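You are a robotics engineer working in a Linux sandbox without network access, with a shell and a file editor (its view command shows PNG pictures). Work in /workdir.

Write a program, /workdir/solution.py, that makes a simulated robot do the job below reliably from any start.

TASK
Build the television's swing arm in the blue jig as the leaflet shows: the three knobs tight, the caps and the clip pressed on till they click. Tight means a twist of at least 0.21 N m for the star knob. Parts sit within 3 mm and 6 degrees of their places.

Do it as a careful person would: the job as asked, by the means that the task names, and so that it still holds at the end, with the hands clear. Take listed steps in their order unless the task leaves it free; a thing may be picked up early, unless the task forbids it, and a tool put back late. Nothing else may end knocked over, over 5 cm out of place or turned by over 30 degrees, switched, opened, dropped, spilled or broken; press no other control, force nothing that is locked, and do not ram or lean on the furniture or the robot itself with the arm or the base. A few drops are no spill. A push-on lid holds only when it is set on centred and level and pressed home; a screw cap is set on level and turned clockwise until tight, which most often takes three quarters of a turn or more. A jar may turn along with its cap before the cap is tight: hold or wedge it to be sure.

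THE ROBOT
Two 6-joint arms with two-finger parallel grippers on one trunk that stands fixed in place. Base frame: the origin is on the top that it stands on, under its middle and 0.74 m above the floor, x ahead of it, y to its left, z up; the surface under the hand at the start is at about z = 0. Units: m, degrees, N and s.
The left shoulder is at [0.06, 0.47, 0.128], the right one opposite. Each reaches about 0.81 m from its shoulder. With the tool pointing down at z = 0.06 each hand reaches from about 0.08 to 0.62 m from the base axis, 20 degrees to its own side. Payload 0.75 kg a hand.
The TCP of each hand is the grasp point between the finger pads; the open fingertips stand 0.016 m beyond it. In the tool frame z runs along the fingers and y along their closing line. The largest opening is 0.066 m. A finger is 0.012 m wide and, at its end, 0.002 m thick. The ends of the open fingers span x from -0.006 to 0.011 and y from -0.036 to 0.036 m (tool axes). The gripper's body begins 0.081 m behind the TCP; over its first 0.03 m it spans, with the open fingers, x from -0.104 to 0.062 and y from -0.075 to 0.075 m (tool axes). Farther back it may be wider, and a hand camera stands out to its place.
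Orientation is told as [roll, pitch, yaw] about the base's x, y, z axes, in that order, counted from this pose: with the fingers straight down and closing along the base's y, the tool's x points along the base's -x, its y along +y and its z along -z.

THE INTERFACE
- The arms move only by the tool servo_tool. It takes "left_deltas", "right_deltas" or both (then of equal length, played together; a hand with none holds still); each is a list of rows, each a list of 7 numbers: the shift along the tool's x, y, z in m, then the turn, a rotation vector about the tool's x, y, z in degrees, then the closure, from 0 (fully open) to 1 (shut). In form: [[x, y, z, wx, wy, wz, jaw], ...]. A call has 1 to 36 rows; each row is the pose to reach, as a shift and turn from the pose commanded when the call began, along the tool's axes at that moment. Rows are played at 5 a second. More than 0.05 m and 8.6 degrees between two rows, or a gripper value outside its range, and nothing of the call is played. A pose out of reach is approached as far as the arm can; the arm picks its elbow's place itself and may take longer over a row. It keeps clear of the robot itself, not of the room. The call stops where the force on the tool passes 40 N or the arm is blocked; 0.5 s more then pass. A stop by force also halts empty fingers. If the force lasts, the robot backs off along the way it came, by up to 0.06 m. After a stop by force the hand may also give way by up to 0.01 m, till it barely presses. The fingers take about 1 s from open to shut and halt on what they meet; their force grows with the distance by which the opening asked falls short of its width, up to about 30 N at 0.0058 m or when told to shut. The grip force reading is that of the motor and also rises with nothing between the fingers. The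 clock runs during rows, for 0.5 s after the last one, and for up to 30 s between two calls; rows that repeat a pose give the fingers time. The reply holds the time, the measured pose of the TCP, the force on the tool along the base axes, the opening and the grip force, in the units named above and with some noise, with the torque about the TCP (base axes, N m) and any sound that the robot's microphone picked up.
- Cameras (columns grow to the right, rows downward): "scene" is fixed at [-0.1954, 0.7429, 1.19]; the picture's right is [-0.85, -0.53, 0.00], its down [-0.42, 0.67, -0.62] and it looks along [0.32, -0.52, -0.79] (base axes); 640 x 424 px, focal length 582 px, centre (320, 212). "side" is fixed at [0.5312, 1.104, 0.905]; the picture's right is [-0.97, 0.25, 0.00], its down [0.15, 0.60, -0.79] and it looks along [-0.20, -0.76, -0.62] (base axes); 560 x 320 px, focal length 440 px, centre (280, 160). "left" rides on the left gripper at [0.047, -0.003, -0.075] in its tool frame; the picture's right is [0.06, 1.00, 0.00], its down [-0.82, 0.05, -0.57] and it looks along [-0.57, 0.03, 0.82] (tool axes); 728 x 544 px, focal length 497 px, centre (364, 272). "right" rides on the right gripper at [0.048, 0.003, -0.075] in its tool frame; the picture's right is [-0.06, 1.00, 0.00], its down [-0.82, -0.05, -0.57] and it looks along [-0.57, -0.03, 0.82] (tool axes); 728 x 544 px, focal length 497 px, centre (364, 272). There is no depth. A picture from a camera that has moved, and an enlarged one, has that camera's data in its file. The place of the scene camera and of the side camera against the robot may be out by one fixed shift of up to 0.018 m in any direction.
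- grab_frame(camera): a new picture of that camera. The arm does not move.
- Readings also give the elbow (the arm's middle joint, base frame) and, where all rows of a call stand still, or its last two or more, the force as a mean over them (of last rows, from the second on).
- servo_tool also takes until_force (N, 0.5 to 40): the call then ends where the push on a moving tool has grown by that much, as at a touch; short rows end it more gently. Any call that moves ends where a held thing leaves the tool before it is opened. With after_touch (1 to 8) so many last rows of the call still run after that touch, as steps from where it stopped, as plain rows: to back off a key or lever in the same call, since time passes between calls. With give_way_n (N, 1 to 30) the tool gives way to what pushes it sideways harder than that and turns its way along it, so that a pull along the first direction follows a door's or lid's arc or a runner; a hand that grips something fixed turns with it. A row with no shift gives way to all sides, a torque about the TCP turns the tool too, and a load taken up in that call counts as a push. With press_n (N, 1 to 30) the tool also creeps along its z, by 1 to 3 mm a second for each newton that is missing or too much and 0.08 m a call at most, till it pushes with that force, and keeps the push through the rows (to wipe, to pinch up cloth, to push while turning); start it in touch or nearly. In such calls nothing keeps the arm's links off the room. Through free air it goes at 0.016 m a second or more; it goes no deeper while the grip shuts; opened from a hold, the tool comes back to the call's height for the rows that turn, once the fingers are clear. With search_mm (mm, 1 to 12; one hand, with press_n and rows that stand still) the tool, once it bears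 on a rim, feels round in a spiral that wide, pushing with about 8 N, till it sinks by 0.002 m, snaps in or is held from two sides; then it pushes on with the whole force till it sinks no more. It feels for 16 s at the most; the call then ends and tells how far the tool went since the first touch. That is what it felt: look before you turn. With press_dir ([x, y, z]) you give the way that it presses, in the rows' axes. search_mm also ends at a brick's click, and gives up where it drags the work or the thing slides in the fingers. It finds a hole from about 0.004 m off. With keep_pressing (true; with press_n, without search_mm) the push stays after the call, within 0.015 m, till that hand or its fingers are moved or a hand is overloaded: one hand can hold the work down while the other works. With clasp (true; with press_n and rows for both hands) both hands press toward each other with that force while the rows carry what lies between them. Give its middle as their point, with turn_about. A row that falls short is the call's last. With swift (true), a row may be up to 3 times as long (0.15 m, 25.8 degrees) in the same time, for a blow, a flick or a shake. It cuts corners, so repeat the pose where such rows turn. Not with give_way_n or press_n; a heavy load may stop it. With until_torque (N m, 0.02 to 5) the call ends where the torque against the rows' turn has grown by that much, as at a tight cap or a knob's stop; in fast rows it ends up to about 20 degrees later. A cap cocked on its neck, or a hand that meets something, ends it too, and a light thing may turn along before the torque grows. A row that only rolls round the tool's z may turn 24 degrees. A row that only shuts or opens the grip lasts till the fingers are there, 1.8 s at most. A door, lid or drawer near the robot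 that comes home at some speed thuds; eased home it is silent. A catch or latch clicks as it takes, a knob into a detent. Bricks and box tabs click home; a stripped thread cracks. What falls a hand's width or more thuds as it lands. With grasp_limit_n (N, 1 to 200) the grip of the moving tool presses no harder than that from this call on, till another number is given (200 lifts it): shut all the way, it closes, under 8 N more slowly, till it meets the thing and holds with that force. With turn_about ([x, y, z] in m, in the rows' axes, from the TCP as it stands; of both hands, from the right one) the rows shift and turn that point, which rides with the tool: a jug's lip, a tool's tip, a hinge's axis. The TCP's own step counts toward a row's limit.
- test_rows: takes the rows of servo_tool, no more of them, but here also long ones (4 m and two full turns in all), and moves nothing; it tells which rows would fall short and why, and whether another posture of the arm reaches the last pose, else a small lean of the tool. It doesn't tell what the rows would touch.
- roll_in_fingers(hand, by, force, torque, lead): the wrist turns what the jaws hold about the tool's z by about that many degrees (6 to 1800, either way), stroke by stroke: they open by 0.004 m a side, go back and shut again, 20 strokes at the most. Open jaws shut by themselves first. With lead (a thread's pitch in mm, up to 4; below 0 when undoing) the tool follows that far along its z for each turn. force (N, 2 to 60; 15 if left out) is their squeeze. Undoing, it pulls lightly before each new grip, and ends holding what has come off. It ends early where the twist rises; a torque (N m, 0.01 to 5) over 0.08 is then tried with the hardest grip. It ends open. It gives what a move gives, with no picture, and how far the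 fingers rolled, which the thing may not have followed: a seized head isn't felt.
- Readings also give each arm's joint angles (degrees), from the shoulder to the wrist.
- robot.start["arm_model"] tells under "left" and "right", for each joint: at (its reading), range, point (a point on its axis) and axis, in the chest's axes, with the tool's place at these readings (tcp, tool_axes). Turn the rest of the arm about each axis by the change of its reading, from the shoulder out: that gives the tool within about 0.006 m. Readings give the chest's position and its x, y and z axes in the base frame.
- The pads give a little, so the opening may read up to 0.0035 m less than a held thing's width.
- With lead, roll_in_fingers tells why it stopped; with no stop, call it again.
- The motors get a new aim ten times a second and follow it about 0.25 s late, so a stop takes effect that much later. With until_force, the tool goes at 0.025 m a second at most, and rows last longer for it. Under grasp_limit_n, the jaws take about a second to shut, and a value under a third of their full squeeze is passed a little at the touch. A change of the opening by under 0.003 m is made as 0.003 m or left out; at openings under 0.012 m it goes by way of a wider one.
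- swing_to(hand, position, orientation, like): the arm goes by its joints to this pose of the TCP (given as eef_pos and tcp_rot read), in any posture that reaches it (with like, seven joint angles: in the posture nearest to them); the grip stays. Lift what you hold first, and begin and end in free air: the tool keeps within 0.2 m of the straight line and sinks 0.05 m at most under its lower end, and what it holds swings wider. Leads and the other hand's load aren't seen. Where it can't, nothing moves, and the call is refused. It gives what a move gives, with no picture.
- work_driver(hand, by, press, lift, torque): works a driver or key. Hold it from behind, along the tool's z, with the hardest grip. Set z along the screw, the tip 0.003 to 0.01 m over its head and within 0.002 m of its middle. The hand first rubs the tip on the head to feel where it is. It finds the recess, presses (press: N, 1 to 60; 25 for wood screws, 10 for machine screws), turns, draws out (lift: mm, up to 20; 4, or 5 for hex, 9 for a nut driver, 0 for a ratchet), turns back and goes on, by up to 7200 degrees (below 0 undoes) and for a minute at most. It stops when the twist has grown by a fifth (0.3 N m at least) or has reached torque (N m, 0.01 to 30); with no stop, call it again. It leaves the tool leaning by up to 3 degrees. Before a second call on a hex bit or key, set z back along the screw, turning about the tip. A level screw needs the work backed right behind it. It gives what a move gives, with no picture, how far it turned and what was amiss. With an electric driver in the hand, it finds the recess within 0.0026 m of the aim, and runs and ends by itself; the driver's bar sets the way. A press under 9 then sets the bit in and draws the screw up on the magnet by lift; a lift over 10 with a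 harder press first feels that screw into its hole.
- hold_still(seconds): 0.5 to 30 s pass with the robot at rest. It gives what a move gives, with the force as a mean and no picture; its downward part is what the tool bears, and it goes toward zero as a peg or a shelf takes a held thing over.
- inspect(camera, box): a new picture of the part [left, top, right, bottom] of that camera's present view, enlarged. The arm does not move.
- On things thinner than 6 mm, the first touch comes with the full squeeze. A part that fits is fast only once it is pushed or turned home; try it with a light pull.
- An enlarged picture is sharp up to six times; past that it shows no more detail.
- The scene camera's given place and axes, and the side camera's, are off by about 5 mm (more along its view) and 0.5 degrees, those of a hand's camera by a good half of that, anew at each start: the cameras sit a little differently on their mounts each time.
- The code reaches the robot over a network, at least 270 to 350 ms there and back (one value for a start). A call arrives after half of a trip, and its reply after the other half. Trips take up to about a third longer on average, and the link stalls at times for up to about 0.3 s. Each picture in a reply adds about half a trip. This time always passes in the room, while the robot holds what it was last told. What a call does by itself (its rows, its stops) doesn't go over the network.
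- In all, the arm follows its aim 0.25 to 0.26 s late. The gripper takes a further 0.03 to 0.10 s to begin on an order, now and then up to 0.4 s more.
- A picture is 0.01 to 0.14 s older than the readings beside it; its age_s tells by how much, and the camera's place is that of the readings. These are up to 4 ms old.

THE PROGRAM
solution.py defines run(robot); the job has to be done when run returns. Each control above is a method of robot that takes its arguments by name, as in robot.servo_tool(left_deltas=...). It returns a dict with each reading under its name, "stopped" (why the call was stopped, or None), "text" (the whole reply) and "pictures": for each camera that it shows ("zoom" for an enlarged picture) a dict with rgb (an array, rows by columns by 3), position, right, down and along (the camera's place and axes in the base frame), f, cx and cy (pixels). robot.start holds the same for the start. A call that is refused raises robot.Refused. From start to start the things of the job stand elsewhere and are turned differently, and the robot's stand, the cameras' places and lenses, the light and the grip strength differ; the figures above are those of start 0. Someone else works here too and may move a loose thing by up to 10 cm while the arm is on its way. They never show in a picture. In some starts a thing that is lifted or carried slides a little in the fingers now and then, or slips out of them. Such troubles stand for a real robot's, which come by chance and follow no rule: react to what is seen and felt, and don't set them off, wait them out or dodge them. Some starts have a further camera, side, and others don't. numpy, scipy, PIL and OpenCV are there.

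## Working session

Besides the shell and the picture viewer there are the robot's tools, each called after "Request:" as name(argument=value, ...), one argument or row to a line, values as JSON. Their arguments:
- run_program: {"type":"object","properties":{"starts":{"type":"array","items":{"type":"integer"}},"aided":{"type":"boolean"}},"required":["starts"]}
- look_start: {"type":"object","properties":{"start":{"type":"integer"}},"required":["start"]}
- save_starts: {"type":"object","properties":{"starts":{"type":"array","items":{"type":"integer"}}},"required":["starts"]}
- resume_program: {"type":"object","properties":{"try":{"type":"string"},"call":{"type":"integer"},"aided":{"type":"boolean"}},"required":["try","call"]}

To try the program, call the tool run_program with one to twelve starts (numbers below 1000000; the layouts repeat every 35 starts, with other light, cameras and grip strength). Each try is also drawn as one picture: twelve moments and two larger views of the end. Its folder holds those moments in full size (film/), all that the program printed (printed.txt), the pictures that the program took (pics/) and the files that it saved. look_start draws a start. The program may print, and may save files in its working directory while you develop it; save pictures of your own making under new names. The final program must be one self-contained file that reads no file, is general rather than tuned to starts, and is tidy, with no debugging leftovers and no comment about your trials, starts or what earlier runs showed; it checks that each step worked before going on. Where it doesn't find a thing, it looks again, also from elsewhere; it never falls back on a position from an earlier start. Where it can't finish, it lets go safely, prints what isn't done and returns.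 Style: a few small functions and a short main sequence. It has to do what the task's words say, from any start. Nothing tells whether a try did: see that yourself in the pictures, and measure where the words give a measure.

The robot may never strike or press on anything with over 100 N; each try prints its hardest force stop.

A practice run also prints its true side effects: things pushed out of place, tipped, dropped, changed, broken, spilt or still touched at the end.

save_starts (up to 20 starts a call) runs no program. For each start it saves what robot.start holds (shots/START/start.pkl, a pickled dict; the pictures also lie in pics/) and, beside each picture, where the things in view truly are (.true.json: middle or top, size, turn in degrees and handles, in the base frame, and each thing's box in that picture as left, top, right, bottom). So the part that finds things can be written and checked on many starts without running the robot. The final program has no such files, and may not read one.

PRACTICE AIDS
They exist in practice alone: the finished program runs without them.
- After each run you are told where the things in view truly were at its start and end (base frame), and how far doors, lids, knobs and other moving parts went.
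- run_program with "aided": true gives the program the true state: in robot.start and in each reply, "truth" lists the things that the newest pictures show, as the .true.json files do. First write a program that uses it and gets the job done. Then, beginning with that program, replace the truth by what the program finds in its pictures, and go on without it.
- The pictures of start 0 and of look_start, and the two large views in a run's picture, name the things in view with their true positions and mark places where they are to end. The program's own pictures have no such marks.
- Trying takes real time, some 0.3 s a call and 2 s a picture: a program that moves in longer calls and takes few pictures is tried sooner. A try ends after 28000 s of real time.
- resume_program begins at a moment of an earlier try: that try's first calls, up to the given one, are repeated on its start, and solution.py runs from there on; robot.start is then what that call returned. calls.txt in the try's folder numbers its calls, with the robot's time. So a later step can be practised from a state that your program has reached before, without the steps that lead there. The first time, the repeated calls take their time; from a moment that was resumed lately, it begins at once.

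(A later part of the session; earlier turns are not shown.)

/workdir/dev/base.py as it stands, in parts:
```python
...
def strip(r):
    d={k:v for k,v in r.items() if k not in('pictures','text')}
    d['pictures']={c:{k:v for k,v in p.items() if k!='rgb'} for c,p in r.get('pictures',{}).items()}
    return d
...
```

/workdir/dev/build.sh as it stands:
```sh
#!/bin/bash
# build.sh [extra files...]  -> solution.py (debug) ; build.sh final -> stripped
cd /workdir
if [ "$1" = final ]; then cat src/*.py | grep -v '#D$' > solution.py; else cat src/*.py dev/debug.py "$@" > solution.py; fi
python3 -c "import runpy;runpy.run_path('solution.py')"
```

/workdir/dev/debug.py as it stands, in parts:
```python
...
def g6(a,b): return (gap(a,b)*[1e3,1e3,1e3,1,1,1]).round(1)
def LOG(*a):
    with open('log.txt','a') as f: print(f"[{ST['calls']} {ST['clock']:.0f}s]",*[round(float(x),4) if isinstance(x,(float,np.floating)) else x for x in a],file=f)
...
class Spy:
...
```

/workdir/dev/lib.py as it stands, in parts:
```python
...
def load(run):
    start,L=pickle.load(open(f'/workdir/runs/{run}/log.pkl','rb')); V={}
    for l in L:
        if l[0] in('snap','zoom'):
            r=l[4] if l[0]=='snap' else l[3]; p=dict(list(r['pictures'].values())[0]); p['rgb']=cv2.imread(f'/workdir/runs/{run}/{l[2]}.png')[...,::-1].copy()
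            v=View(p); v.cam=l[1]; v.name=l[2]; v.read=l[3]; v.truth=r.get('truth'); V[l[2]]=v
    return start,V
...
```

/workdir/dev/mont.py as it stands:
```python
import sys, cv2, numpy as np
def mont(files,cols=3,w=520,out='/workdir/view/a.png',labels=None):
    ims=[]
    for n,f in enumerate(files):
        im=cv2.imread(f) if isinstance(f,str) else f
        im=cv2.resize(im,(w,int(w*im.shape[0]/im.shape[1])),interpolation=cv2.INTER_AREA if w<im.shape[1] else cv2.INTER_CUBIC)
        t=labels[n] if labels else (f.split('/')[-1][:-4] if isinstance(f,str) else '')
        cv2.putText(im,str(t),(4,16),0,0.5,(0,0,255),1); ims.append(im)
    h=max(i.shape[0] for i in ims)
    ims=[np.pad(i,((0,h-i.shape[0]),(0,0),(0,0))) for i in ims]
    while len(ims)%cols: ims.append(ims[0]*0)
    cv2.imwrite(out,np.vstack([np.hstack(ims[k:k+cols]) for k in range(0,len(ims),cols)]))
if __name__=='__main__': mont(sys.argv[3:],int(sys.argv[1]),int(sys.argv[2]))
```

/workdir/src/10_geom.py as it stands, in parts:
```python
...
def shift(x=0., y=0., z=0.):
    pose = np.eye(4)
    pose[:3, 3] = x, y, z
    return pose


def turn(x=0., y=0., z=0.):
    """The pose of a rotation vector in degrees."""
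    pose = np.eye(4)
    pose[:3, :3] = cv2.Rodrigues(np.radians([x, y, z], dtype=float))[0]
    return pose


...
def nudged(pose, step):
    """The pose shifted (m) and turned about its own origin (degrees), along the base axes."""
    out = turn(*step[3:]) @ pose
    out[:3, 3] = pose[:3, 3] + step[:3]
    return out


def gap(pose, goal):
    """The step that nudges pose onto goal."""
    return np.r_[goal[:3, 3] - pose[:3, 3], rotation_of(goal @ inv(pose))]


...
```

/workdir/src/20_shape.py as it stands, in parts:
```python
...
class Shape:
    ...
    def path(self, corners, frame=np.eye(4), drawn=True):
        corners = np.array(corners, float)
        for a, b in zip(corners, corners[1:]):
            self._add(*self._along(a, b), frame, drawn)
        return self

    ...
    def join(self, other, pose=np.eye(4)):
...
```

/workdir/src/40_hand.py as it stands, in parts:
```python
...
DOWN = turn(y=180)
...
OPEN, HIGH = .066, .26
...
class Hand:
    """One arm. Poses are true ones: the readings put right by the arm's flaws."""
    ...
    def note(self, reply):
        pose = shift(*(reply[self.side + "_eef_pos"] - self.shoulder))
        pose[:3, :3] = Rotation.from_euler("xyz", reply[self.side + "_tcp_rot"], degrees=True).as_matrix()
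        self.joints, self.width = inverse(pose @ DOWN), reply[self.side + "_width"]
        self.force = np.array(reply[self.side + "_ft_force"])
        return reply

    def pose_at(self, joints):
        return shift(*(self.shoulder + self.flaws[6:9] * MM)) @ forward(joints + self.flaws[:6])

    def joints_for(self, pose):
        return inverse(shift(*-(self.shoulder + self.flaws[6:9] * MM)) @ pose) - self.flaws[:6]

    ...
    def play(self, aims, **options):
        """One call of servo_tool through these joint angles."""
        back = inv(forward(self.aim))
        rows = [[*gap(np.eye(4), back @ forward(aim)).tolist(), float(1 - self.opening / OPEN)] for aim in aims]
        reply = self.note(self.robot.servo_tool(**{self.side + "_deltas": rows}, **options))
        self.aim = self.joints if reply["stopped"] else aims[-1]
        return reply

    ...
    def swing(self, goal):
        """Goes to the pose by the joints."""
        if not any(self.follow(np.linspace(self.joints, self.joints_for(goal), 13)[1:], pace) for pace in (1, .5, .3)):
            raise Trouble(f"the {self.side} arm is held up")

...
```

```bash
cd /workdir && grep -E "^(67|86|105|141|143|145) " runs/012_start12/replies.txt | sed -E 's/left_[a-z_ ]+: (\[[^]]*\]|[0-9.]+) \| //g; s/chest [a-z]+: \[[^|]*\|//g' | cut -c1-1300; ls runs/012_start8/dbg/*.jpg | tail -5; ls runs/012_start12
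```

```text
67 servo_tool {'right_deltas': 10, 'press_n': 5, 'press_dir': [0.0017422591394470066, 0.017016244447621356, 0.9998536952764587], 'search_mm': 3} clock: 147.4 | right_eef_pos: [0.2882, -0.045, 0.0485] | right_tcp_rot: [-1.4, -0.3, 98.5] | right_ft_force: [3.1, 6.9, 4.4] | right_mean force: [0.44, -1.7, 8.67] | right_moment: [-0.09, 0.07, -0.01] | right_width: 0.0287 | right_grasp_force: 24.3 | right_joint angles: [62.2, 29.5, 0.0, 82.3, -1.1, 67.1, -35.9] | right_elbow: [0.153, -0.2931, 0.3598] | right joints allow a turn about the tool's z of: [210.0, -140.0] | the right tool went since the first touch: [-0.0005, -0.0007, -0.0252] |   stopped in row 10 (right hand): it sank and bears again, or is held from two sides; the commanded pose is now the measured one
86 servo_tool {'right_deltas': 10, 'press_n': 5, 'press_dir': [0.005291366434598847, 0.005912145708855061, 0.9999685234918008], 'search_mm': 3} clock: 201.1 | right_eef_pos: [0.2896, -0.0415, 0.0553] | right_tcp_rot: [-0.7, -0.6, 58.4] | right_ft_force: [1.4, 7.2, 13.2] | right_mean force: [-1.56, -1.27, 9.12] | right_moment: [-0.52, 0.19, -0.01] | right_width: 0.0162 | right_grasp_force: 23.9 | right_joint angles: [62.1, 30.2, 0.0, 79.7, -0.8, 69.5, 3.9] | right_elbow: [0.1551, -0.2909, 0.3571] | right joints allow a turn about the tool's z of: [170.0, -180.0] | the right tool went since the first touch: [0.0018, 0.0022, -0.0042] |  chest axes: [[1.0, 0.0, 0.0001], [0.0, 1.0, 0.0], [-0.0001, 0.0, 1.0]]
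105 servo_tool {'right_deltas': 10, 'press_n': 5, 'press_dir': [-0.0052887322940439185, 0.008584103181542797, 0.9999491699497983], 'search_mm': 3} clock: 236.3 | right_eef_pos: [0.2702, -0.1188, 0.0703] | right_tcp_rot: [-0.5, -0.1, 78.6] | right_ft_force: [-3.3, -3.3, -0.7] | right_mean force: [2.03, 2.16, 6.03] | right_moment: [0.03, -0.28, 0.03] | right_width: 0.0238 | right_grasp_force: 23.9 | right_joint angles: [59.3, 15.7, 0.0, 100.2, -0.5, 64.0, -19.1] | right_elbow: [0.1311, -0.351, 0.4011] | right joints allow a turn about the tool's z of: [190.0, -150.0] | the right tool went since the first touch: [-0.0004, -0.0002, -0.011] |   stopped in row 10 (right hand): it sank and bears again, or is held from two sides; the commanded pose is now the measured one
141 roll_in_fingers {'hand': 'right', 'by': 720, 'force': 20, 'torque': 0.3, 'lead': 1.25} clock: 332.5 | right_eef_pos: [0.2891, -0.0429, 0.0919] | right_tcp_rot: [-2.5, 1.6, -115.4] | right_ft_force: [1.4, 6.1, 0.2] | right_moment: [-0.45, -0.02, 0.04] | right_width: 0.031 | right_grasp_force: 18.8 | right_joint angles: [60.7, 27.0, 0.0, 77.8, 2.7, 73.7, 175.3] | right_elbow: [0.1528, -0.3051, 0.3681] |   fingers rolled: 183.0 | strokes: 5 | stopped: the arm has no room for the strokes
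143 roll_in_fingers {'hand': 'right', 'by': 720, 'force': 20, 'torque': 0.3, 'lead': 1.25} clock: 359.2 | right_eef_pos: [0.2894, -0.0431, 0.0913] | right_tcp_rot: [-3.6, 1.7, -116.2] | right_ft_force: [3.9, 10.3, 6.1] | right_moment: [-0.47, -0.15, -0.01] | right_width: 0.031 | right_grasp_force: 18.6 | right_joint angles: [60.3, 27.0, 0.0, 78.0, 3.8, 73.5, 175.3] | right_elbow: [0.154, -0.306, 0.368] |   fingers rolled: 3.0 | strokes: 3 | stopped: the arm has no room for the strokes
145 roll_in_fingers {'hand': 'right', 'by': 720, 'force': 20, 'torque': 0.3, 'lead': 1.25} clock: 419.5 | right_eef_pos: [0.2899, -0.0397, 0.0665] | right_tcp_rot: [-4.7, 0.6, -117.0] | right_ft_force: [2.3, 5.2, 4.1] | right_mean force: [2.38, 4.94, 5.05] | right_moment: [-0.38, 0.11, 0.08] | right_width: 0.066 | right_grasp_force: 0.0 | right_joint angles: [60.0, 29.8, 0.0, 78.2, 5.0, 71.6, 175.3] | right_elbow: [0.1608, -0.2959, 0.359] |   fingers rolled: 3.0 | strokes: 3
runs/012_start8/dbg/160a_down.jpg
runs/012_start8/dbg/163a_work.jpg
runs/012_start8/dbg/166a_take.jpg
runs/012_start8/dbg/171a_held.jpg
runs/012_start8/dbg/179a_take.jpg
calls.txt
dbg
film
film.png
log.txt
pics
printed.txt
replies.txt
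solution.py
state
survey.pkl
```

```bash
cd /workdir && python3 dev/mont.py 3 520 runs/012_start8/dbg/{166a,171a,179a}*.jpg runs/012_start12/dbg/{131a,136a,138a,140a,142a,146a}*.jpg
```

```text
(no output)
```

View /workdir/view/a.png

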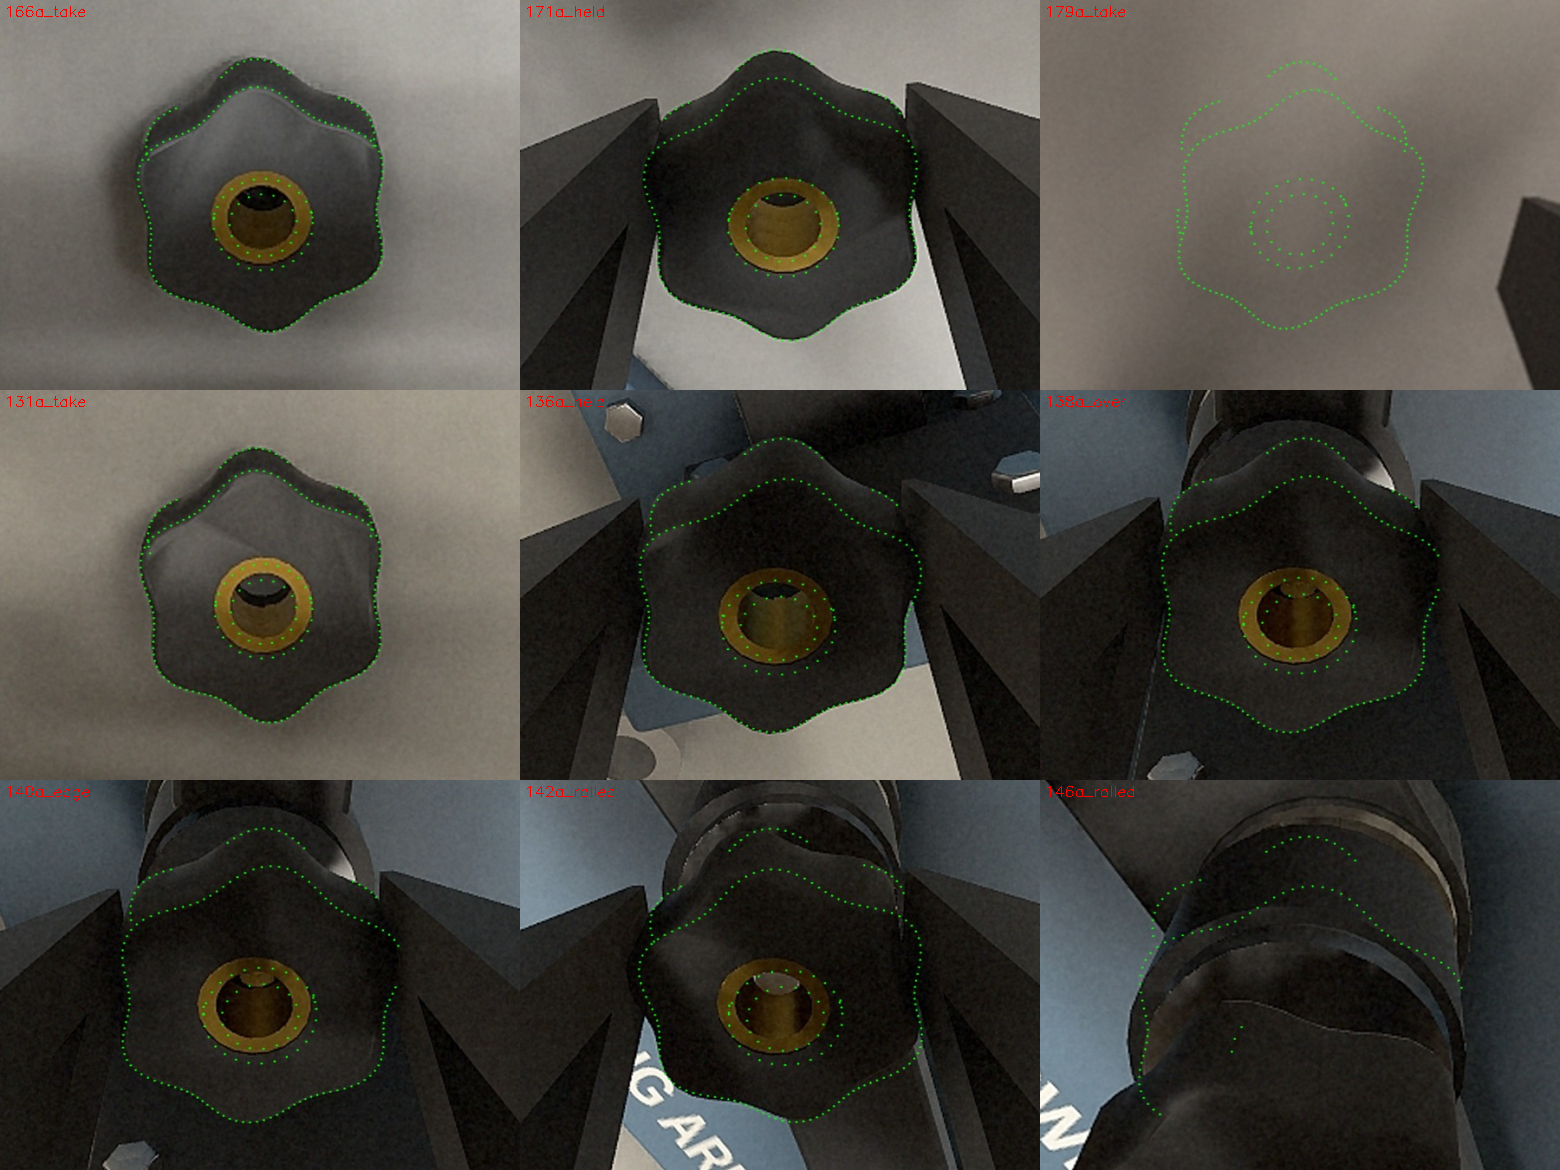

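```bash
cd /workdir && sed -n '70,80p' runs/012_start12/calls.txt | cut -c1-400; grep -E "at grip|over \[|laid" runs/012_start8/log.txt; cat dev/m6.py | head -40
```

```text
70 149.8 s grab_frame
71 151.3 s servo_tool
72 153.3 s servo_tool
73 153.6 s grab_frame
74 160.2 s servo_tool
75 161.6 s servo_tool
76 161.9 s grab_frame
77 164.6 s servo_tool
78 166.0 s servo_tool
79 167.8 s servo_tool
80 172.7 s servo_tool
[57 121s] at grip [ 0.1  1.3  0.1  0.  -0.2  0.7]
[62 131s] laid [-0.2  2.   2.1  0.4 -0.4  0.2]
[69 150s] at grip [ 2.  -0.7  1.9 -0.   0.   0.1]
[74 161s] over [-1.8 -1.7 49.6 -0.2  0.2  0.1]
[89 203s] at grip [-2.   2.4  1.1  0.1 -0.   0.1]
[94 214s] laid [ 3.8 -1.3 -0.4  0.3 -0.7  0. ]
[101 232s] at grip [ 0.7  1.1 -1.   0.3  0.3  0.1]
[106 242s] over [-2.1 -2.2 48.3 -0.7 -0.1  0.2]
[119 270s] at grip [-1.7 -1.3 -0.2 -0.1 -0.1  0.3]
[125 283s] over [ 1.7 -1.2 44.3 -0.1 -0.4  0. ]
[138 309s] at grip [-2.3 -1.2  0.5  0.2  0.1  0. ]
[143 319s] laid [ 1.1 -1.   0.7 -0.1  0.  -0.2]
[150 338s] at grip [ 1.1  0.2 -0.3 -0.2 -0.   0.4]
[155 349s] over [-0.4 -3.3 21.5 -0.2  0.4  0.1]
[167 373s] at grip [-2.5  0.6  0.6  0.2  0.7 -0.1]
[172 385s] laid [ 2.5 -2.3  1.2 -0.1 -0.6 -0.2]
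from lib import *
def fg(w=66,xa=6,xb=-4,KA=12.5,KB=22,KY=24,t=1.5,zt=16,dy=0,kb2=6):
    s=Shape(1.5).solid(circle(4),-300,-290)
    for g in(1,-1):
        y=w/2+dy
        s.path([(xa+KA*.6,g*(y+t+KY*.6),zt-36),(xa,g*(y+t),zt),(xa,g*y,zt),(xb,g*y,zt),(xb-KB,g*(y+kb2),zt-60)])
        for _ in range(3): s.path([(xa,g*y,zt),(xb,g*y,zt)])
    return s
def find(v,S,T):
    r=[]
    for z in(-6,-3,0,3,6):
        P=T@at(z=z); ln=v.lines(S,P); st,sc=v.best_slide(*v.trace(ln,P),50)
        r.append(fit([v],S,T,(4,4,4,.3,.3,.3),(8,6,4,3,2,1),start=shift(*(v.pose[:3,:2]@st*.09/v.f))@P))
    return max(r,key=lambda x:x[1])
obs=[]; par=defaults(fg)
for run in('007_start3','007_start7'):
  _,V=load(run)
  for side in('left','right'):
    v0=V[side+'00']; v0.tone=np.mean([V[side+'%02d'%k].tone for k in range(36)],0); v0.pose=inv(tool_of(v0.read,side))@v0.pose
    P,sc=find(v0,fg(**par),np.eye(4)); obs.append([v0,P,(3,3,3,.2,.2,.2)])
    for k in(25,50,75):
        v=V[f'f{side}{k}']; v.pose=v0.pose; v.kw=dict(w=v.read[side+'_width']*1e3); obs.append([v,P,(3,3,3,.2,.2,.2)])
del V
for it in range(3): par=refine(fg,par,[k for k in par if k not in('w','xa','zt')],obs,(4,3,2,1,1))
print(np.array([g6(np.eye(4),o[1]) for o in obs]).round(2)[:8])
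S=fg(**par)
for side in('left','right'):
    E=[]
    for i in range(36):
        s=pickle.load(open(f'../shots/{i}/start.pkl','rb')); v=View(s['pictures'][side]); v.pose=inv(tool_of(s,side))@v.pose
        P,sc=find(v,S,np.eye(4)); E.append([*g6(np.eye(4),P),sc])
    E=np.array(E); print(side,E.mean(0),E.std(0),E[:,6].min())
```

```bash
cd /workdir && cat > dev/t2.py <<'E'
def run(robot):
    try:
        robot=Spy(robot); out=[]
        for side,sg in(('right',-1),('left',1)):
            h=Hand(robot,side); h.swing(h.home)
        for side,sg in(('right',-1),('left',1)):
            h=Hand(robot,side); h.note(robot.hold_still(seconds=.5)); h.aim=h.joints_for(h.home)
            for reach,bear,z in((.3,0,.26),(.25,-30,.16),(.38,-50,.16),(.5,-60,.16)):
                h.swing(shift(*h.shoulder[:2],z)@turn(z=sg*bear)@shift(reach)@DOWN); a=h.aim.copy(); qs=[]
                s=np.array([1,1,-1,1,1,1])
                def go(d,n): 
                    h.play(np.linspace(h.aim,a+s*d,n+1)[1:]); qs.append(h.joints.copy())
                go(-2.5,5); go(2.5,10); go(-2.5,10)
                LOG(side,reach,'W',(5-s*(qs[1]-qs[2])).round(2),'mid',((qs[1]+qs[2])/2-a).round(2))
                if reach==.38:
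                    for k in range(1,9): go(-2.5+.3*k,2); LOG('   step',round(.3*k,1),(s*(qs[-1]-qs[2])).round(2))
            h.swing(h.home)
    except Exception: LOG(traceback.format_exc())
E
dev/build.sh dev/t2.py
```

```text
(no output)
```

Request:
run_program(
  starts=[12,8,3,0,5,7],
  aided=true,
)

```text
start 12: the program ran to its end; ended at 116 s after 58 calls; force stops 0; side effects: none; picture: runs/013_start12/film.png
truly, at the start (base frame, m): nylon washer middle [0.251, -0.441, 0.02], turned 86.0 degrees; flanged bush middle [0.448, -0.335, 0.012], turned -34.0 degrees; long arm middle [0.109, -0.217, 0.035], turned -93.0 degrees; steel washer middle [0.315, -0.446, 0.02], turned 86.0 degrees; nylon washer middle [0.246, -0.505, 0.02], turned 86.0 degrees; flanged bush middle [0.479, -0.441, 0.012], turned 45.0 degrees; short arm middle [0.429, 0.073, 0.035], turned -2.0 degrees; steel washer middle [0.31, -0.51, 0.02], turned 86.0 degrees; nylon washer middle [0.241, -0.568, 0.02], turned 86.0 degrees; flanged bush middle [0.426, -0.503, 0.012], turned 10.0 degrees; swivel head middle [0.104, 0.29, 0.02], turned 4.0 degrees; steel washer middle [0.305, -0.573, 0.02], turned 86.0 degrees; television plate middle [0.157, 0.147, 0.013], turned 4.0 degrees; star knob middle [0.402, -0.235, 0.009], turned 12.0 degrees; star knob middle [0.439, -0.578, 0.009], turned 22.0 degrees; star knob middle [0.405, -0.708, 0.009], turned -12.0 degrees
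truly, at the end (base frame, m): nylon washer middle [0.251, -0.441, 0.02], turned 86.0 degrees; flanged bush middle [0.448, -0.335, 0.012], turned -34.0 degrees; long arm middle [0.109, -0.217, 0.035], turned -93.0 degrees; steel washer middle [0.315, -0.446, 0.02], turned 86.0 degrees; nylon washer middle [0.246, -0.505, 0.02], turned 86.0 degrees; flanged bush middle [0.479, -0.441, 0.012], turned 45.0 degrees; short arm middle [0.429, 0.073, 0.035], turned -2.0 degrees; steel washer middle [0.31, -0.51, 0.02], turned 86.0 degrees; nylon washer middle [0.241, -0.568, 0.02], turned 86.0 degrees; flanged bush middle [0.426, -0.503, 0.012], turned 10.0 degrees; swivel head middle [0.104, 0.29, 0.02], turned 4.0 degrees; steel washer middle [0.305, -0.573, 0.02], turned 86.0 degrees; television plate middle [0.157, 0.147, 0.013], turned 4.0 degrees; star knob middle [0.402, -0.235, 0.009], turned 12.0 degrees; star knob middle [0.439, -0.578, 0.009], turned 22.0 degrees; star knob middle [0.405, -0.708, 0.009], turned -12.0 degrees

start 8: the program ran to its end; ended at 119 s after 58 calls; force stops 0; side effects: none; picture: runs/013_start8/film.png
truly, at the start (base frame, m): nylon washer middle [0.268, -0.211, 0.02], turned 95.0 degrees; flanged bush middle [0.092, -0.349, 0.012], turned -174.0 degrees; long arm middle [0.31, 0.459, 0.035], turned -178.0 degrees; steel washer middle [0.332, -0.205, 0.02], turned 95.0 degrees; nylon washer middle [0.274, -0.275, 0.02], turned 95.0 degrees; flanged bush middle [0.372, -0.429, 0.012], turned -110.0 degrees; short arm middle [0.199, 0.343, 0.035], turned -4.0 degrees; steel washer middle [0.338, -0.269, 0.02], turned 95.0 degrees; nylon washer middle [0.28, -0.338, 0.02], turned 95.0 degrees; flanged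 bush middle [0.442, -0.136, 0.012], turned 96.0 degrees; swivel head middle [0.334, 0.556, 0.02], turned 85.0 degrees; steel washer middle [0.344, -0.332, 0.02], turned 95.0 degrees; television plate middle [0.586, 0.481, 0.015], turned -178.0 degrees; star knob middle [0.642, -0.297, 0.009], turned 23.0 degrees; star knob middle [0.468, -0.224, 0.009], turned -116.0 degrees; star knob middle [0.514, -0.111, 0.009], turned 147.0 degrees
truly, at the end (base frame, m): nylon washer middle [0.268, -0.211, 0.02], turned 95.0 degrees; flanged bush middle [0.092, -0.349, 0.012], turned -174.0 degrees; long arm middle [0.31, 0.459, 0.035], turned -178.0 degrees; steel washer middle [0.332, -0.205, 0.02], turned 95.0 degrees; nylon washer middle [0.274, -0.275, 0.02], turned 95.0 degrees; flanged bush middle [0.372, -0.429, 0.012], turned -110.0 degrees; short arm middle [0.199, 0.343, 0.035], turned -4.0 degrees; steel washer middle [0.338, -0.269, 0.02], turned 95.0 degrees; nylon washer middle [0.28, -0.338, 0.02], turned 95.0 degrees; flanged bush middle [0.442, -0.136, 0.012], turned 96.0 degrees; swivel head middle [0.334, 0.556, 0.02], turned 85.0 degrees; steel washer middle [0.344, -0.332, 0.02], turned 95.0 degrees; television plate middle [0.586, 0.481, 0.015], turned -178.0 degrees; star knob middle [0.642, -0.297, 0.009], turned 23.0 degrees; star knob middle [0.468, -0.224, 0.009], turned -116.0 degrees; star knob middle [0.514, -0.111, 0.009], turned 147.0 degrees

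start 3: the program ran to its end; ended at 121 s after 58 calls; force stops 0; side effects: none; picture: runs/013_start3/film.png
truly, at the start (base frame, m): nylon washer middle [0.255, -0.441, 0.02], turned 74.0 degrees; flanged bush middle [0.427, -0.522, 0.012], turned 40.0 degrees; long arm middle [0.144, 0.049, 0.035], turned -144.0 degrees; steel washer middle [0.317, -0.458, 0.02], turned 74.0 degrees; nylon washer middle [0.237, -0.502, 0.02], turned 74.0 degrees; flanged bush middle [0.465, -0.45, 0.012], turned 78.0 degrees; short arm middle [0.106, 0.242, 0.035], turned 77.0 degrees; steel washer middle [0.299, -0.52, 0.02], turned 74.0 degrees; nylon washer middle [0.22, -0.564, 0.02], turned 74.0 degrees; flanged bush middle [0.535, -0.541, 0.012], turned -115.0 degrees; swivel head middle [0.255, 0.27, 0.02], turned 75.0 degrees; steel washer middle [0.282, -0.581, 0.02], turned 74.0 degrees; television plate middle [0.553, 0.167, 0.017], turned 105.0 degrees; star knob middle [0.214, -0.243, 0.009], turned 88.0 degrees; star knob middle [0.436, -0.207, 0.009], turned 148.0 degrees; star knob middle [0.478, -0.374, 0.009], turned 167.0 degrees
truly, at the end (base frame, m): nylon washer middle [0.255, -0.441, 0.02], turned 74.0 degrees; flanged bush middle [0.427, -0.522, 0.012], turned 40.0 degrees; long arm middle [0.144, 0.049, 0.035], turned -144.0 degrees; steel washer middle [0.317, -0.458, 0.02], turned 74.0 degrees; nylon washer middle [0.237, -0.502, 0.02], turned 74.0 degrees; flanged bush middle [0.465, -0.45, 0.012], turned 78.0 degrees; short arm middle [0.106, 0.242, 0.035], turned 77.0 degrees; steel washer middle [0.299, -0.52, 0.02], turned 74.0 degrees; nylon washer middle [0.22, -0.564, 0.02], turned 74.0 degrees; flanged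 bush middle [0.535, -0.541, 0.012], turned -115.0 degrees; swivel head middle [0.255, 0.27, 0.02], turned 75.0 degrees; steel washer middle [0.282, -0.581, 0.02], turned 74.0 degrees; television plate middle [0.553, 0.167, 0.017], turned 105.0 degrees; star knob middle [0.214, -0.243, 0.009], turned 88.0 degrees; star knob middle [0.436, -0.207, 0.009], turned 148.0 degrees; star knob middle [0.478, -0.374, 0.009], turned 167.0 degrees

start 0: the program ran to its end; ended at 123 s after 58 calls; force stops 0; side effects: none; picture: runs/013_start0/film.png
truly, at the start (base frame, m): nylon washer middle [0.25, -0.27, 0.02], turned 62.0 degrees; flanged bush middle [0.343, -0.49, 0.012], turned 7.0 degrees; long arm middle [0.586, 0.289, 0.035], turned 99.0 degrees; steel washer middle [0.307, -0.3, 0.02], turned 62.0 degrees; nylon washer middle [0.22, -0.326, 0.02], turned 62.0 degrees; flanged bush middle [0.458, -0.178, 0.012], turned 41.0 degrees; short arm middle [0.215, 0.295, 0.035], turned 178.0 degrees; steel washer middle [0.276, -0.357, 0.02], turned 62.0 degrees; nylon washer middle [0.19, -0.383, 0.02], turned 62.0 degrees; flanged bush middle [0.438, -0.411, 0.012], turned -56.0 degrees; swivel head middle [0.203, 0.452, 0.02], turned 8.0 degrees; steel washer middle [0.246, -0.413, 0.02], turned 62.0 degrees; television plate middle [0.348, 0.418, 0.013], turned -131.0 degrees; star knob middle [0.645, -0.355, 0.009], turned 171.0 degrees; star knob middle [0.459, -0.24, 0.009], turned -14.0 degrees; star knob middle [0.425, -0.493, 0.009], turned -52.0 degrees
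truly, at the end (base frame, m): nylon washer middle [0.25, -0.27, 0.02], turned 62.0 degrees; flanged bush middle [0.343, -0.49, 0.012], turned 7.0 degrees; long arm middle [0.586, 0.289, 0.035], turned 99.0 degrees; steel washer middle [0.307, -0.3, 0.02], turned 62.0 degrees; nylon washer middle [0.22, -0.326, 0.02], turned 62.0 degrees; flanged bush middle [0.458, -0.178, 0.012], turned 41.0 degrees; short arm middle [0.215, 0.295, 0.035], turned 178.0 degrees; steel washer middle [0.276, -0.357, 0.02], turned 62.0 degrees; nylon washer middle [0.19, -0.383, 0.02], turned 62.0 degrees; flanged bush middle [0.438, -0.411, 0.012], turned -56.0 degrees; swivel head middle [0.203, 0.452, 0.02], turned 8.0 degrees; steel washer middle [0.246, -0.413, 0.02], turned 62.0 degrees; television plate middle [0.348, 0.418, 0.013], turned -131.0 degrees; star knob middle [0.645, -0.355, 0.009], turned 171.0 degrees; star knob middle [0.459, -0.24, 0.009], turned -14.0 degrees; star knob middle [0.425, -0.493, 0.009], turned -52.0 degrees

start 5: the program ran to its end; ended at 123 s after 58 calls; force stops 0; side effects: none; picture: runs/013_start5/film.png
truly, at the start (base frame, m): nylon washer middle [0.26, -0.385, 0.02], turned 83.0 degrees; flanged bush middle [0.075, -0.333, 0.012], turned 27.0 degrees; long arm middle [0.365, 0.189, 0.035], turned -2.0 degrees; steel washer middle [0.324, -0.394, 0.02], turned 83.0 degrees; nylon washer middle [0.252, -0.449, 0.02], turned 83.0 degrees; flanged bush middle [0.178, -0.299, 0.012], turned 164.0 degrees; short arm middle [0.057, 0.26, 0.035], turned 70.0 degrees; steel washer middle [0.316, -0.457, 0.02], turned 83.0 degrees; nylon washer middle [0.244, -0.512, 0.02], turned 83.0 degrees; flanged bush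 middle [0.154, -0.111, 0.012], turned 174.0 degrees; swivel head middle [0.267, 0.294, 0.02], turned 140.0 degrees; steel washer middle [0.307, -0.521, 0.02], turned 83.0 degrees; television plate middle [0.25, 0.394, 0.011], turned -77.0 degrees; star knob middle [0.414, -0.205, 0.009], turned -149.0 degrees; star knob middle [0.406, -0.052, 0.009], turned 80.0 degrees; star knob middle [0.414, -0.412, 0.009], turned 165.0 degrees
truly, at the end (base frame, m): nylon washer middle [0.26, -0.385, 0.02], turned 83.0 degrees; flanged bush middle [0.075, -0.333, 0.012], turned 27.0 degrees; long arm middle [0.365, 0.189, 0.035], turned -2.0 degrees; steel washer middle [0.324, -0.394, 0.02], turned 83.0 degrees; nylon washer middle [0.252, -0.449, 0.02], turned 83.0 degrees; flanged bush middle [0.178, -0.299, 0.012], turned 164.0 degrees; short arm middle [0.057, 0.26, 0.035], turned 70.0 degrees; steel washer middle [0.316, -0.457, 0.02], turned 83.0 degrees; nylon washer middle [0.244, -0.512, 0.02], turned 83.0 degrees; flanged bush middle [0.154, -0.111, 0.012], turned 174.0 degrees; swivel head middle [0.267, 0.294, 0.02], turned 140.0 degrees; steel washer middle [0.307, -0.521, 0.02], turned 83.0 degrees; television plate middle [0.25, 0.394, 0.011], turned -77.0 degrees; star knob middle [0.414, -0.205, 0.009], turned -149.0 degrees; star knob middle [0.406, -0.052, 0.009], turned 80.0 degrees; star knob middle [0.414, -0.412, 0.009], turned 165.0 degrees

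start 7: the program ran to its end; ended at 120 s after 58 calls; force stops 0; side effects: none; picture: runs/013_start7/film.png
truly, at the start (base frame, m): nylon washer middle [0.213, -0.214, 0.02], turned 97.0 degrees; flanged bush middle [0.483, -0.358, 0.012], turned -113.0 degrees; long arm middle [0.339, 0.34, 0.035], turned 6.0 degrees; steel washer middle [0.277, -0.207, 0.02], turned 97.0 degrees; nylon washer middle [0.221, -0.278, 0.02], turned 97.0 degrees; flanged bush middle [0.463, -0.04, 0.012], turned 67.0 degrees; short arm middle [0.109, 0.26, 0.035], turned -85.0 degrees; steel washer middle [0.285, -0.27, 0.02], turned 97.0 degrees; nylon washer middle [0.229, -0.341, 0.02], turned 97.0 degrees; flanged bush middle [0.425, -0.131, 0.012], turned -23.0 degrees; swivel head middle [0.535, 0.4, 0.02], turned -56.0 degrees; steel washer middle [0.292, -0.334, 0.02], turned 97.0 degrees; television plate middle [0.425, 0.207, 0.013], turned -94.0 degrees; star knob middle [0.39, -0.07, 0.009], turned 95.0 degrees; star knob middle [0.43, -0.201, 0.009], turned 65.0 degrees; star knob middle [0.096, -0.207, 0.009], turned 138.0 degrees
truly, at the end (base frame, m): nylon washer middle [0.213, -0.214, 0.02], turned 97.0 degrees; flanged bush middle [0.483, -0.358, 0.012], turned -113.0 degrees; long arm middle [0.339, 0.34, 0.035], turned 6.0 degrees; steel washer middle [0.277, -0.207, 0.02], turned 97.0 degrees; nylon washer middle [0.221, -0.278, 0.02], turned 97.0 degrees; flanged bush middle [0.463, -0.04, 0.012], turned 67.0 degrees; short arm middle [0.109, 0.26, 0.035], turned -85.0 degrees; steel washer middle [0.285, -0.27, 0.02], turned 97.0 degrees; nylon washer middle [0.229, -0.341, 0.02], turned 97.0 degrees; flanged bush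 middle [0.425, -0.131, 0.012], turned -23.0 degrees; swivel head middle [0.535, 0.4, 0.02], turned -56.0 degrees; steel washer middle [0.292, -0.334, 0.02], turned 97.0 degrees; television plate middle [0.425, 0.207, 0.013], turned -94.0 degrees; star knob middle [0.39, -0.07, 0.009], turned 95.0 degrees; star knob middle [0.43, -0.201, 0.009], turned 65.0 degrees; star knob middle [0.096, -0.207, 0.009], turned 138.0 degrees
```

```bash
cd /workdir && for s in 12 8 3 0 5 7; do echo == $s; grep -v step runs/013_start$s/log.txt | cut -d' ' -f3- | grep -E "0.25|0.5 W|0.38"; done; grep step runs/013_start12/log.txt | cut -d' ' -f3-
```

```text
== 12
right 0.25 W [0.11 1.5  1.13 0.59 0.65 0.26] mid [ 0.26  0.35  0.43 -0.12  0.27 -0.23]
right 0.38 W [0.51 1.86 1.3  0.3  0.84 0.3 ] mid [-0.21  1.03 -0.54 -0.18  0.4  -0.38]
right 0.5 W [0.45 2.21 0.8  0.3  0.61 0.37] mid [-0.11  1.57 -1.29 -0.09  1.03 -0.17]
left 0.25 W [0.04 1.65 1.16 0.58 0.67 0.33] mid [-0.12  0.55  0.04 -0.12  0.61 -0.31]
left 0.38 W [-0.04  2.1   1.33  0.88  0.73 -0.  ] mid [ 0.06  0.86 -0.34 -0.07  0.54  0.16]
left 0.5 W [ 0.07  2.25  0.65  0.62  0.09 -0.3 ] mid [ 0.07  1.01 -0.32 -0.    0.76 -0.12]
== 8
right 0.3 W [0.47 1.51 0.61 0.6  0.13 0.25] mid [-0.12  0.85 -0.14  0.3  -0.26 -0.24]
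right 0.25 W [0.52 1.54 0.76 0.29 0.61 0.52] mid [-0.12  0.97  0.06  0.03  0.02 -0.34]
right 0.38 W [0.38 1.88 0.57 0.3  0.22 0.12] mid [ 0.2   0.95  0.06 -0.08  0.13  0.02]
right 0.5 W [0.25 2.36 0.77 0.38 0.54 0.25] mid [ 0.1   1.23 -0.03 -0.23  0.05  0.2 ]
left 0.25 W [0.41 1.58 1.01 0.43 0.41 0.63] mid [-0.56  0.76 -0.11  0.03  0.4   0.07]
left 0.38 W [-0.01  2.53  1.5   0.6   0.9   0.16] mid [ 0.15  0.52  0.24 -0.03  0.09  0.09]
left 0.5 W [0.33 2.45 1.16 0.3  0.76 0.4 ] mid [-0.19  0.94  0.06  0.16  0.51  0.08]
== 3
right 0.25 W [0.31 1.56 0.96 0.46 0.53 0.76] mid [-0.16  0.39  0.09  0.13  0.43 -0.15]
right 0.38 W [0.24 1.82 0.86 0.61 0.57 0.61] mid [-0.05  0.87 -0.28 -0.24  0.57 -0.16]
right 0.5 W [0.18 2.59 1.17 0.68 0.8  0.63] mid [ 0.04  1.08 -0.   -0.29  0.24 -0.04]
left 0.25 W [ 0.07  1.49  0.89  0.37  0.65 -0.07] mid [-0.13  0.41  0.12 -0.01  0.51 -0.19]
left 0.38 W [0.22 1.87 0.81 0.71 0.68 0.26] mid [ 0.03  0.9  -0.25 -0.18  0.2   0.15]
left 0.5 W [0.35 2.18 0.65 0.31 0.56 0.06] mid [ 0.23  0.82  0.23 -0.27 -0.    0.06]
== 0
right 0.25 W [0.31 1.18 0.75 0.73 0.24 0.21] mid [-0.02  0.56 -0.07 -0.05  0.51 -0.32]
right 0.38 W [0.05 2.21 1.3  0.28 1.02 0.07] mid [ 0.02  1.01 -0.51 -0.18  0.74  0.  ]
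right 0.5 W [0.36 2.43 1.1  0.39 0.76 0.14] mid [ 0.27  1.48 -0.75 -0.46  0.83  0.01]
left 0.25 W [0.46 1.44 0.88 0.46 0.71 0.15] mid [-0.15  0.46 -0.53  0.04  1.26 -0.33]
left 0.38 W [0.48 2.03 0.89 0.5  0.56 0.65] mid [ 0.01  0.77  0.51 -0.19 -0.12  0.09]
left 0.5 W [ 0.15  2.02 -0.14  0.49 -0.24  0.11] mid [-0.18  1.19 -0.26  0.16  0.52 -0.2 ]
== 5
right 0.25 W [0.37 1.35 1.01 0.25 0.81 0.16] mid [ 0.12  0.67 -0.07 -0.17  0.49 -0.25]
right 0.38 W [0.17 2.03 0.96 0.38 0.46 0.29] mid [-0.25  0.87 -0.09  0.07  0.47 -0.07]
right 0.5 W [0.42 2.02 0.42 0.08 0.24 0.36] mid [ 0.11  1.08 -0.36  0.02  0.68  0.1 ]
left 0.25 W [0.21 1.31 0.78 0.56 0.02 0.36] mid [-0.03  0.73  0.21 -0.    0.37 -0.38]
left 0.38 W [0.33 1.95 0.81 0.48 0.25 0.67] mid [ 0.21  0.77 -0.49 -0.18  0.52  0.25]
left 0.5 W [0.25 2.1  0.7  0.43 0.49 0.1 ] mid [-0.11  1.07 -0.09 -0.08  0.28  0.11]
== 7
right 0.25 W [0.68 1.25 0.93 0.12 0.12 0.73] mid [-0.14  0.54  0.27 -0.23  0.23  0.32]
right 0.38 W [0.53 1.92 1.03 0.28 0.51 0.78] mid [-0.14  0.91 -0.35  0.02  0.55 -0.29]
right 0.5 W [0.33 2.6  1.51 0.32 0.8  0.35] mid [-0.08  0.9  -0.08  0.09  0.44 -0.2 ]
left 0.3 W [0.54 1.59 0.81 0.48 0.51 0.56] mid [ 0.03  0.94 -0.38 -0.39 -0.2   0.11]
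left 0.25 W [ 0.24  1.8   1.45  0.4   1.02 -0.21] mid [ 0.    0.25  0.14 -0.12  0.6  -0.09]
left 0.38 W [0.33 1.95 0.91 0.29 0.56 0.27] mid [ 0.26  0.93 -0.03 -0.29  0.3   0.31]
left 0.5 W [ 0.25  2.53  1.1   0.61  0.68 -0.08] mid [ 0.04  1.5  -1.06 -0.23  1.02  0.3 ]
   step 0.3 [ 0.   -0.   -0.03  0.3   0.18 -0.08]
   step 0.6 [ 0.03 -0.01 -0.03  0.4   0.19 -0.08]
   step 0.9 [ 0.29 -0.07 -0.11  0.81  0.22  0.69]
   step 1.2 [ 0.63 -0.05  0.2   1.1   0.92  0.95]
   step 1.5 [ 1.12 -0.06  0.25  1.1   0.99  1.43]
   step 1.8 [ 1.3  -0.02  0.57  1.52  1.18  1.41]
   step 2.1 [1.54 0.23 0.98 1.82 1.65 1.58]
   step 2.4 [1.91 0.51 1.14 2.12 1.74 1.99]
   step 0.3 [ 0.08  0.   -0.08 -0.   -0.08 -0.01]
   step 0.6 [ 0.3  -0.02 -0.11  0.19  0.22  0.25]
   step 0.9 [ 0.76 -0.02 -0.13  0.39  0.33  0.66]
   step 1.2 [ 1.1  -0.03 -0.1   0.49  0.48  0.97]
   step 1.5 [ 1.36 -0.02 -0.05  0.7   0.53  1.08]
   step 1.8 [ 1.52 -0.05  0.75  1.22  1.26  1.11]
   step 2.1 [1.81 0.12 1.19 1.62 1.85 1.71]
   step 2.4 [2.43 0.17 1.28 1.73 2.   2.41]
```

```bash
cd /workdir && cat > dev/rep.sh <<'E'
#!/bin/bash
# rep.sh RUN side from to
awk -v a=$3 -v b=$4 '$1>=a && $1<=b' /workdir/runs/$1/replies.txt | python3 -c "
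import sys,re
s='$2'; o='left' if s=='right' else 'right'
for l in sys.stdin:
    p=[x.strip() for x in l.split('|')]
    p=[x.replace(s+'_','') for x in p if x and not x.startswith((o,'chest')) and 'elbow' not in x and 'joints allow' not in x]
    print(re.sub(r\"'press_dir': \[[^]]*\]\",'',' | '.join(p))[:${5:-420}])
"
E
chmod +x dev/rep.sh; dev/rep.sh 012_start12 right 55 58;  dev/rep.sh 012_start12 right 74 78; python3 - <<'E'
import sys; sys.path.insert(0,'/workdir/dev')
from lib import *
for f in('056a','076a'):
    d=pickle.load(open(glob.glob(f'/workdir/runs/012_start12/dbg/{f}*.pkl')[0],'rb')); st=pickle.load(open('/workdir/runs/012_start12/state/73.pkl','rb'))
    h=Hand.__new__(Hand); h.__dict__=st['hands'][1]; print(h.joints_for(d['tool']),d['tool'][:3,3],d['items'][0][1][:3,3])
E
```

```text
55 servo_tool {'deltas': 12} clock: 116.3 | eef_pos: [0.2416, -0.5738, 0.0758] | tcp_rot: [-0.7, -0.7, -30.1] | ft_force: [1.1, 0.2, 6.8] | moment: [0.16, 0.33, -0.04] | width: 0.066 | grasp_force: 0.1 | joint angles: [-29.1, -20.7, 0.0, 141.6, -0.9, 58.5, 1.5]
56 grab_frame {'camera': 'right'} taken
57 servo_tool {'deltas': 10} clock: 119.7 | eef_pos: [0.2408, -0.5659, 0.0314] | tcp_rot: [-0.8, -0.9, -26.6] | ft_force: [1.9, -0.6, 6.9] | moment: [0.2, 0.3, -0.11] | width: 0.0479 | grasp_force: 0.0 | joint angles: [-27.2, -15.0, 0.0, 147.4, -1.0, 46.7, 0.1]
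58 servo_tool {'deltas': 1} clock: 121.1 | eef_pos: [0.2404, -0.5662, 0.0309] | tcp_rot: [-0.8, -0.9, -26.5] | ft_force: [1.8, 1.1, 8.0] | mean force: [2.09, 0.86, 7.35] | moment: [0.11, 0.33, 0.02] | width: 0.0287 | grasp_force: 24.3 | joint angles: [-27.3, -14.9, 0.0, 147.4, -1.1, 46.7, -0.2]
74 servo_tool {'deltas': 21} clock: 160.2 | eef_pos: [0.4824, -0.4425, 0.124] | tcp_rot: [1.1, 0.2, -17.3] | ft_force: [15.5, 1.4, 2.2] | moment: [-0.09, 0.34, 0.08] | width: 0.0657 | grasp_force: 0.0 | joint angles: [3.2, 14.6, 0.0, 90.7, 1.2, 74.5, 20.2]
75 servo_tool {'deltas': 3} clock: 161.6 | eef_pos: [0.4823, -0.4418, 0.0658] | tcp_rot: [1.3, -0.4, -17.7] | ft_force: [3.5, -0.4, 5.3] | moment: [-0.05, 0.32, 0.04] | width: 0.0657 | grasp_force: 0.0 | joint angles: [3.3, 18.1, 0.0, 97.5, 1.2, 63.7, 20.5]
76 grab_frame {'camera': 'right'} taken
77 servo_tool {'deltas': 8} clock: 164.6 | eef_pos: [0.4806, -0.436, 0.024] | tcp_rot: [0.6, -0.8, -20.4] | ft_force: [3.1, -0.6, 4.3] | moment: [0.03, 0.37, -0.01] | width: 0.0337 | grasp_force: 0.0 | joint angles: [4.5, 21.5, 0.0, 101.0, 0.3, 56.4, 24.7]
78 servo_tool {'deltas': 1} clock: 166.0 | eef_pos: [0.4806, -0.4367, 0.0233] | tcp_rot: [0.4, -0.9, -20.5] | ft_force: [3.2, -0.6, 5.0] | mean force: [3.11, -0.61, 5.24] | moment: [0.03, 0.35, 0.0] | width: 0.0162 | grasp_force: 23.8 | joint angles: [4.6, 21.6, 0.0, 101.1, -0.1, 56.4, 25.1]
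[-29.2303 -20.6952 141.6666  -0.9159  58.3694   1.4832] [ 0.2413 -0.5729  0.0753] [ 0.2402 -0.5672  0.0181]
[ 3.301  18.0352 97.6068  1.1352 63.4352 20.5299] [ 0.4819 -0.4415  0.0655] [ 0.4779 -0.4404  0.0013]
```

```bash
cd /workdir && cat > dev/t2.py <<'E'
def run(robot):
    try:
        robot=Spy(robot); h=Hand(robot,'right'); h.swing(h.home); P=shift(.48,-.44,.14)@turn(z=-20)@DOWN; h.swing(P)
        def go(goal,n,tag):
            a=h.pose_at(h.aim); h.play([h.joints_for(nudged(a,gap(a,goal)*k/n)) for k in range(1,n+1)]); LOG(tag,g6(goal,h.pose),(h.joints-h.aim).round(1))
        for n in(8,2):
            for k in range(4): go(shift(z=.04)@P,n,f'up  {n}'); go(P,n,f'down{n}')
        for k in range(4): h.opening=OPEN; go(shift(z=.04)@P,8,'up  j'); h.opening=.033; go(P,8,'downj')
        for k in range(4): go(shift(z=.12)@P,8,'up  L'); go(P,8,'downL')
        for k in range(6): go(P,1,'still')
        for k in range(10): go(shift(z=-.002*(k+1))@P,2,'small')
        for k in range(10): go(shift(y=.001*(k+1),z=-.02)@P,1,'side')
    except Exception: LOG(traceback.format_exc())
E
dev/build.sh dev/t2.py
```

```text
(no output)
```

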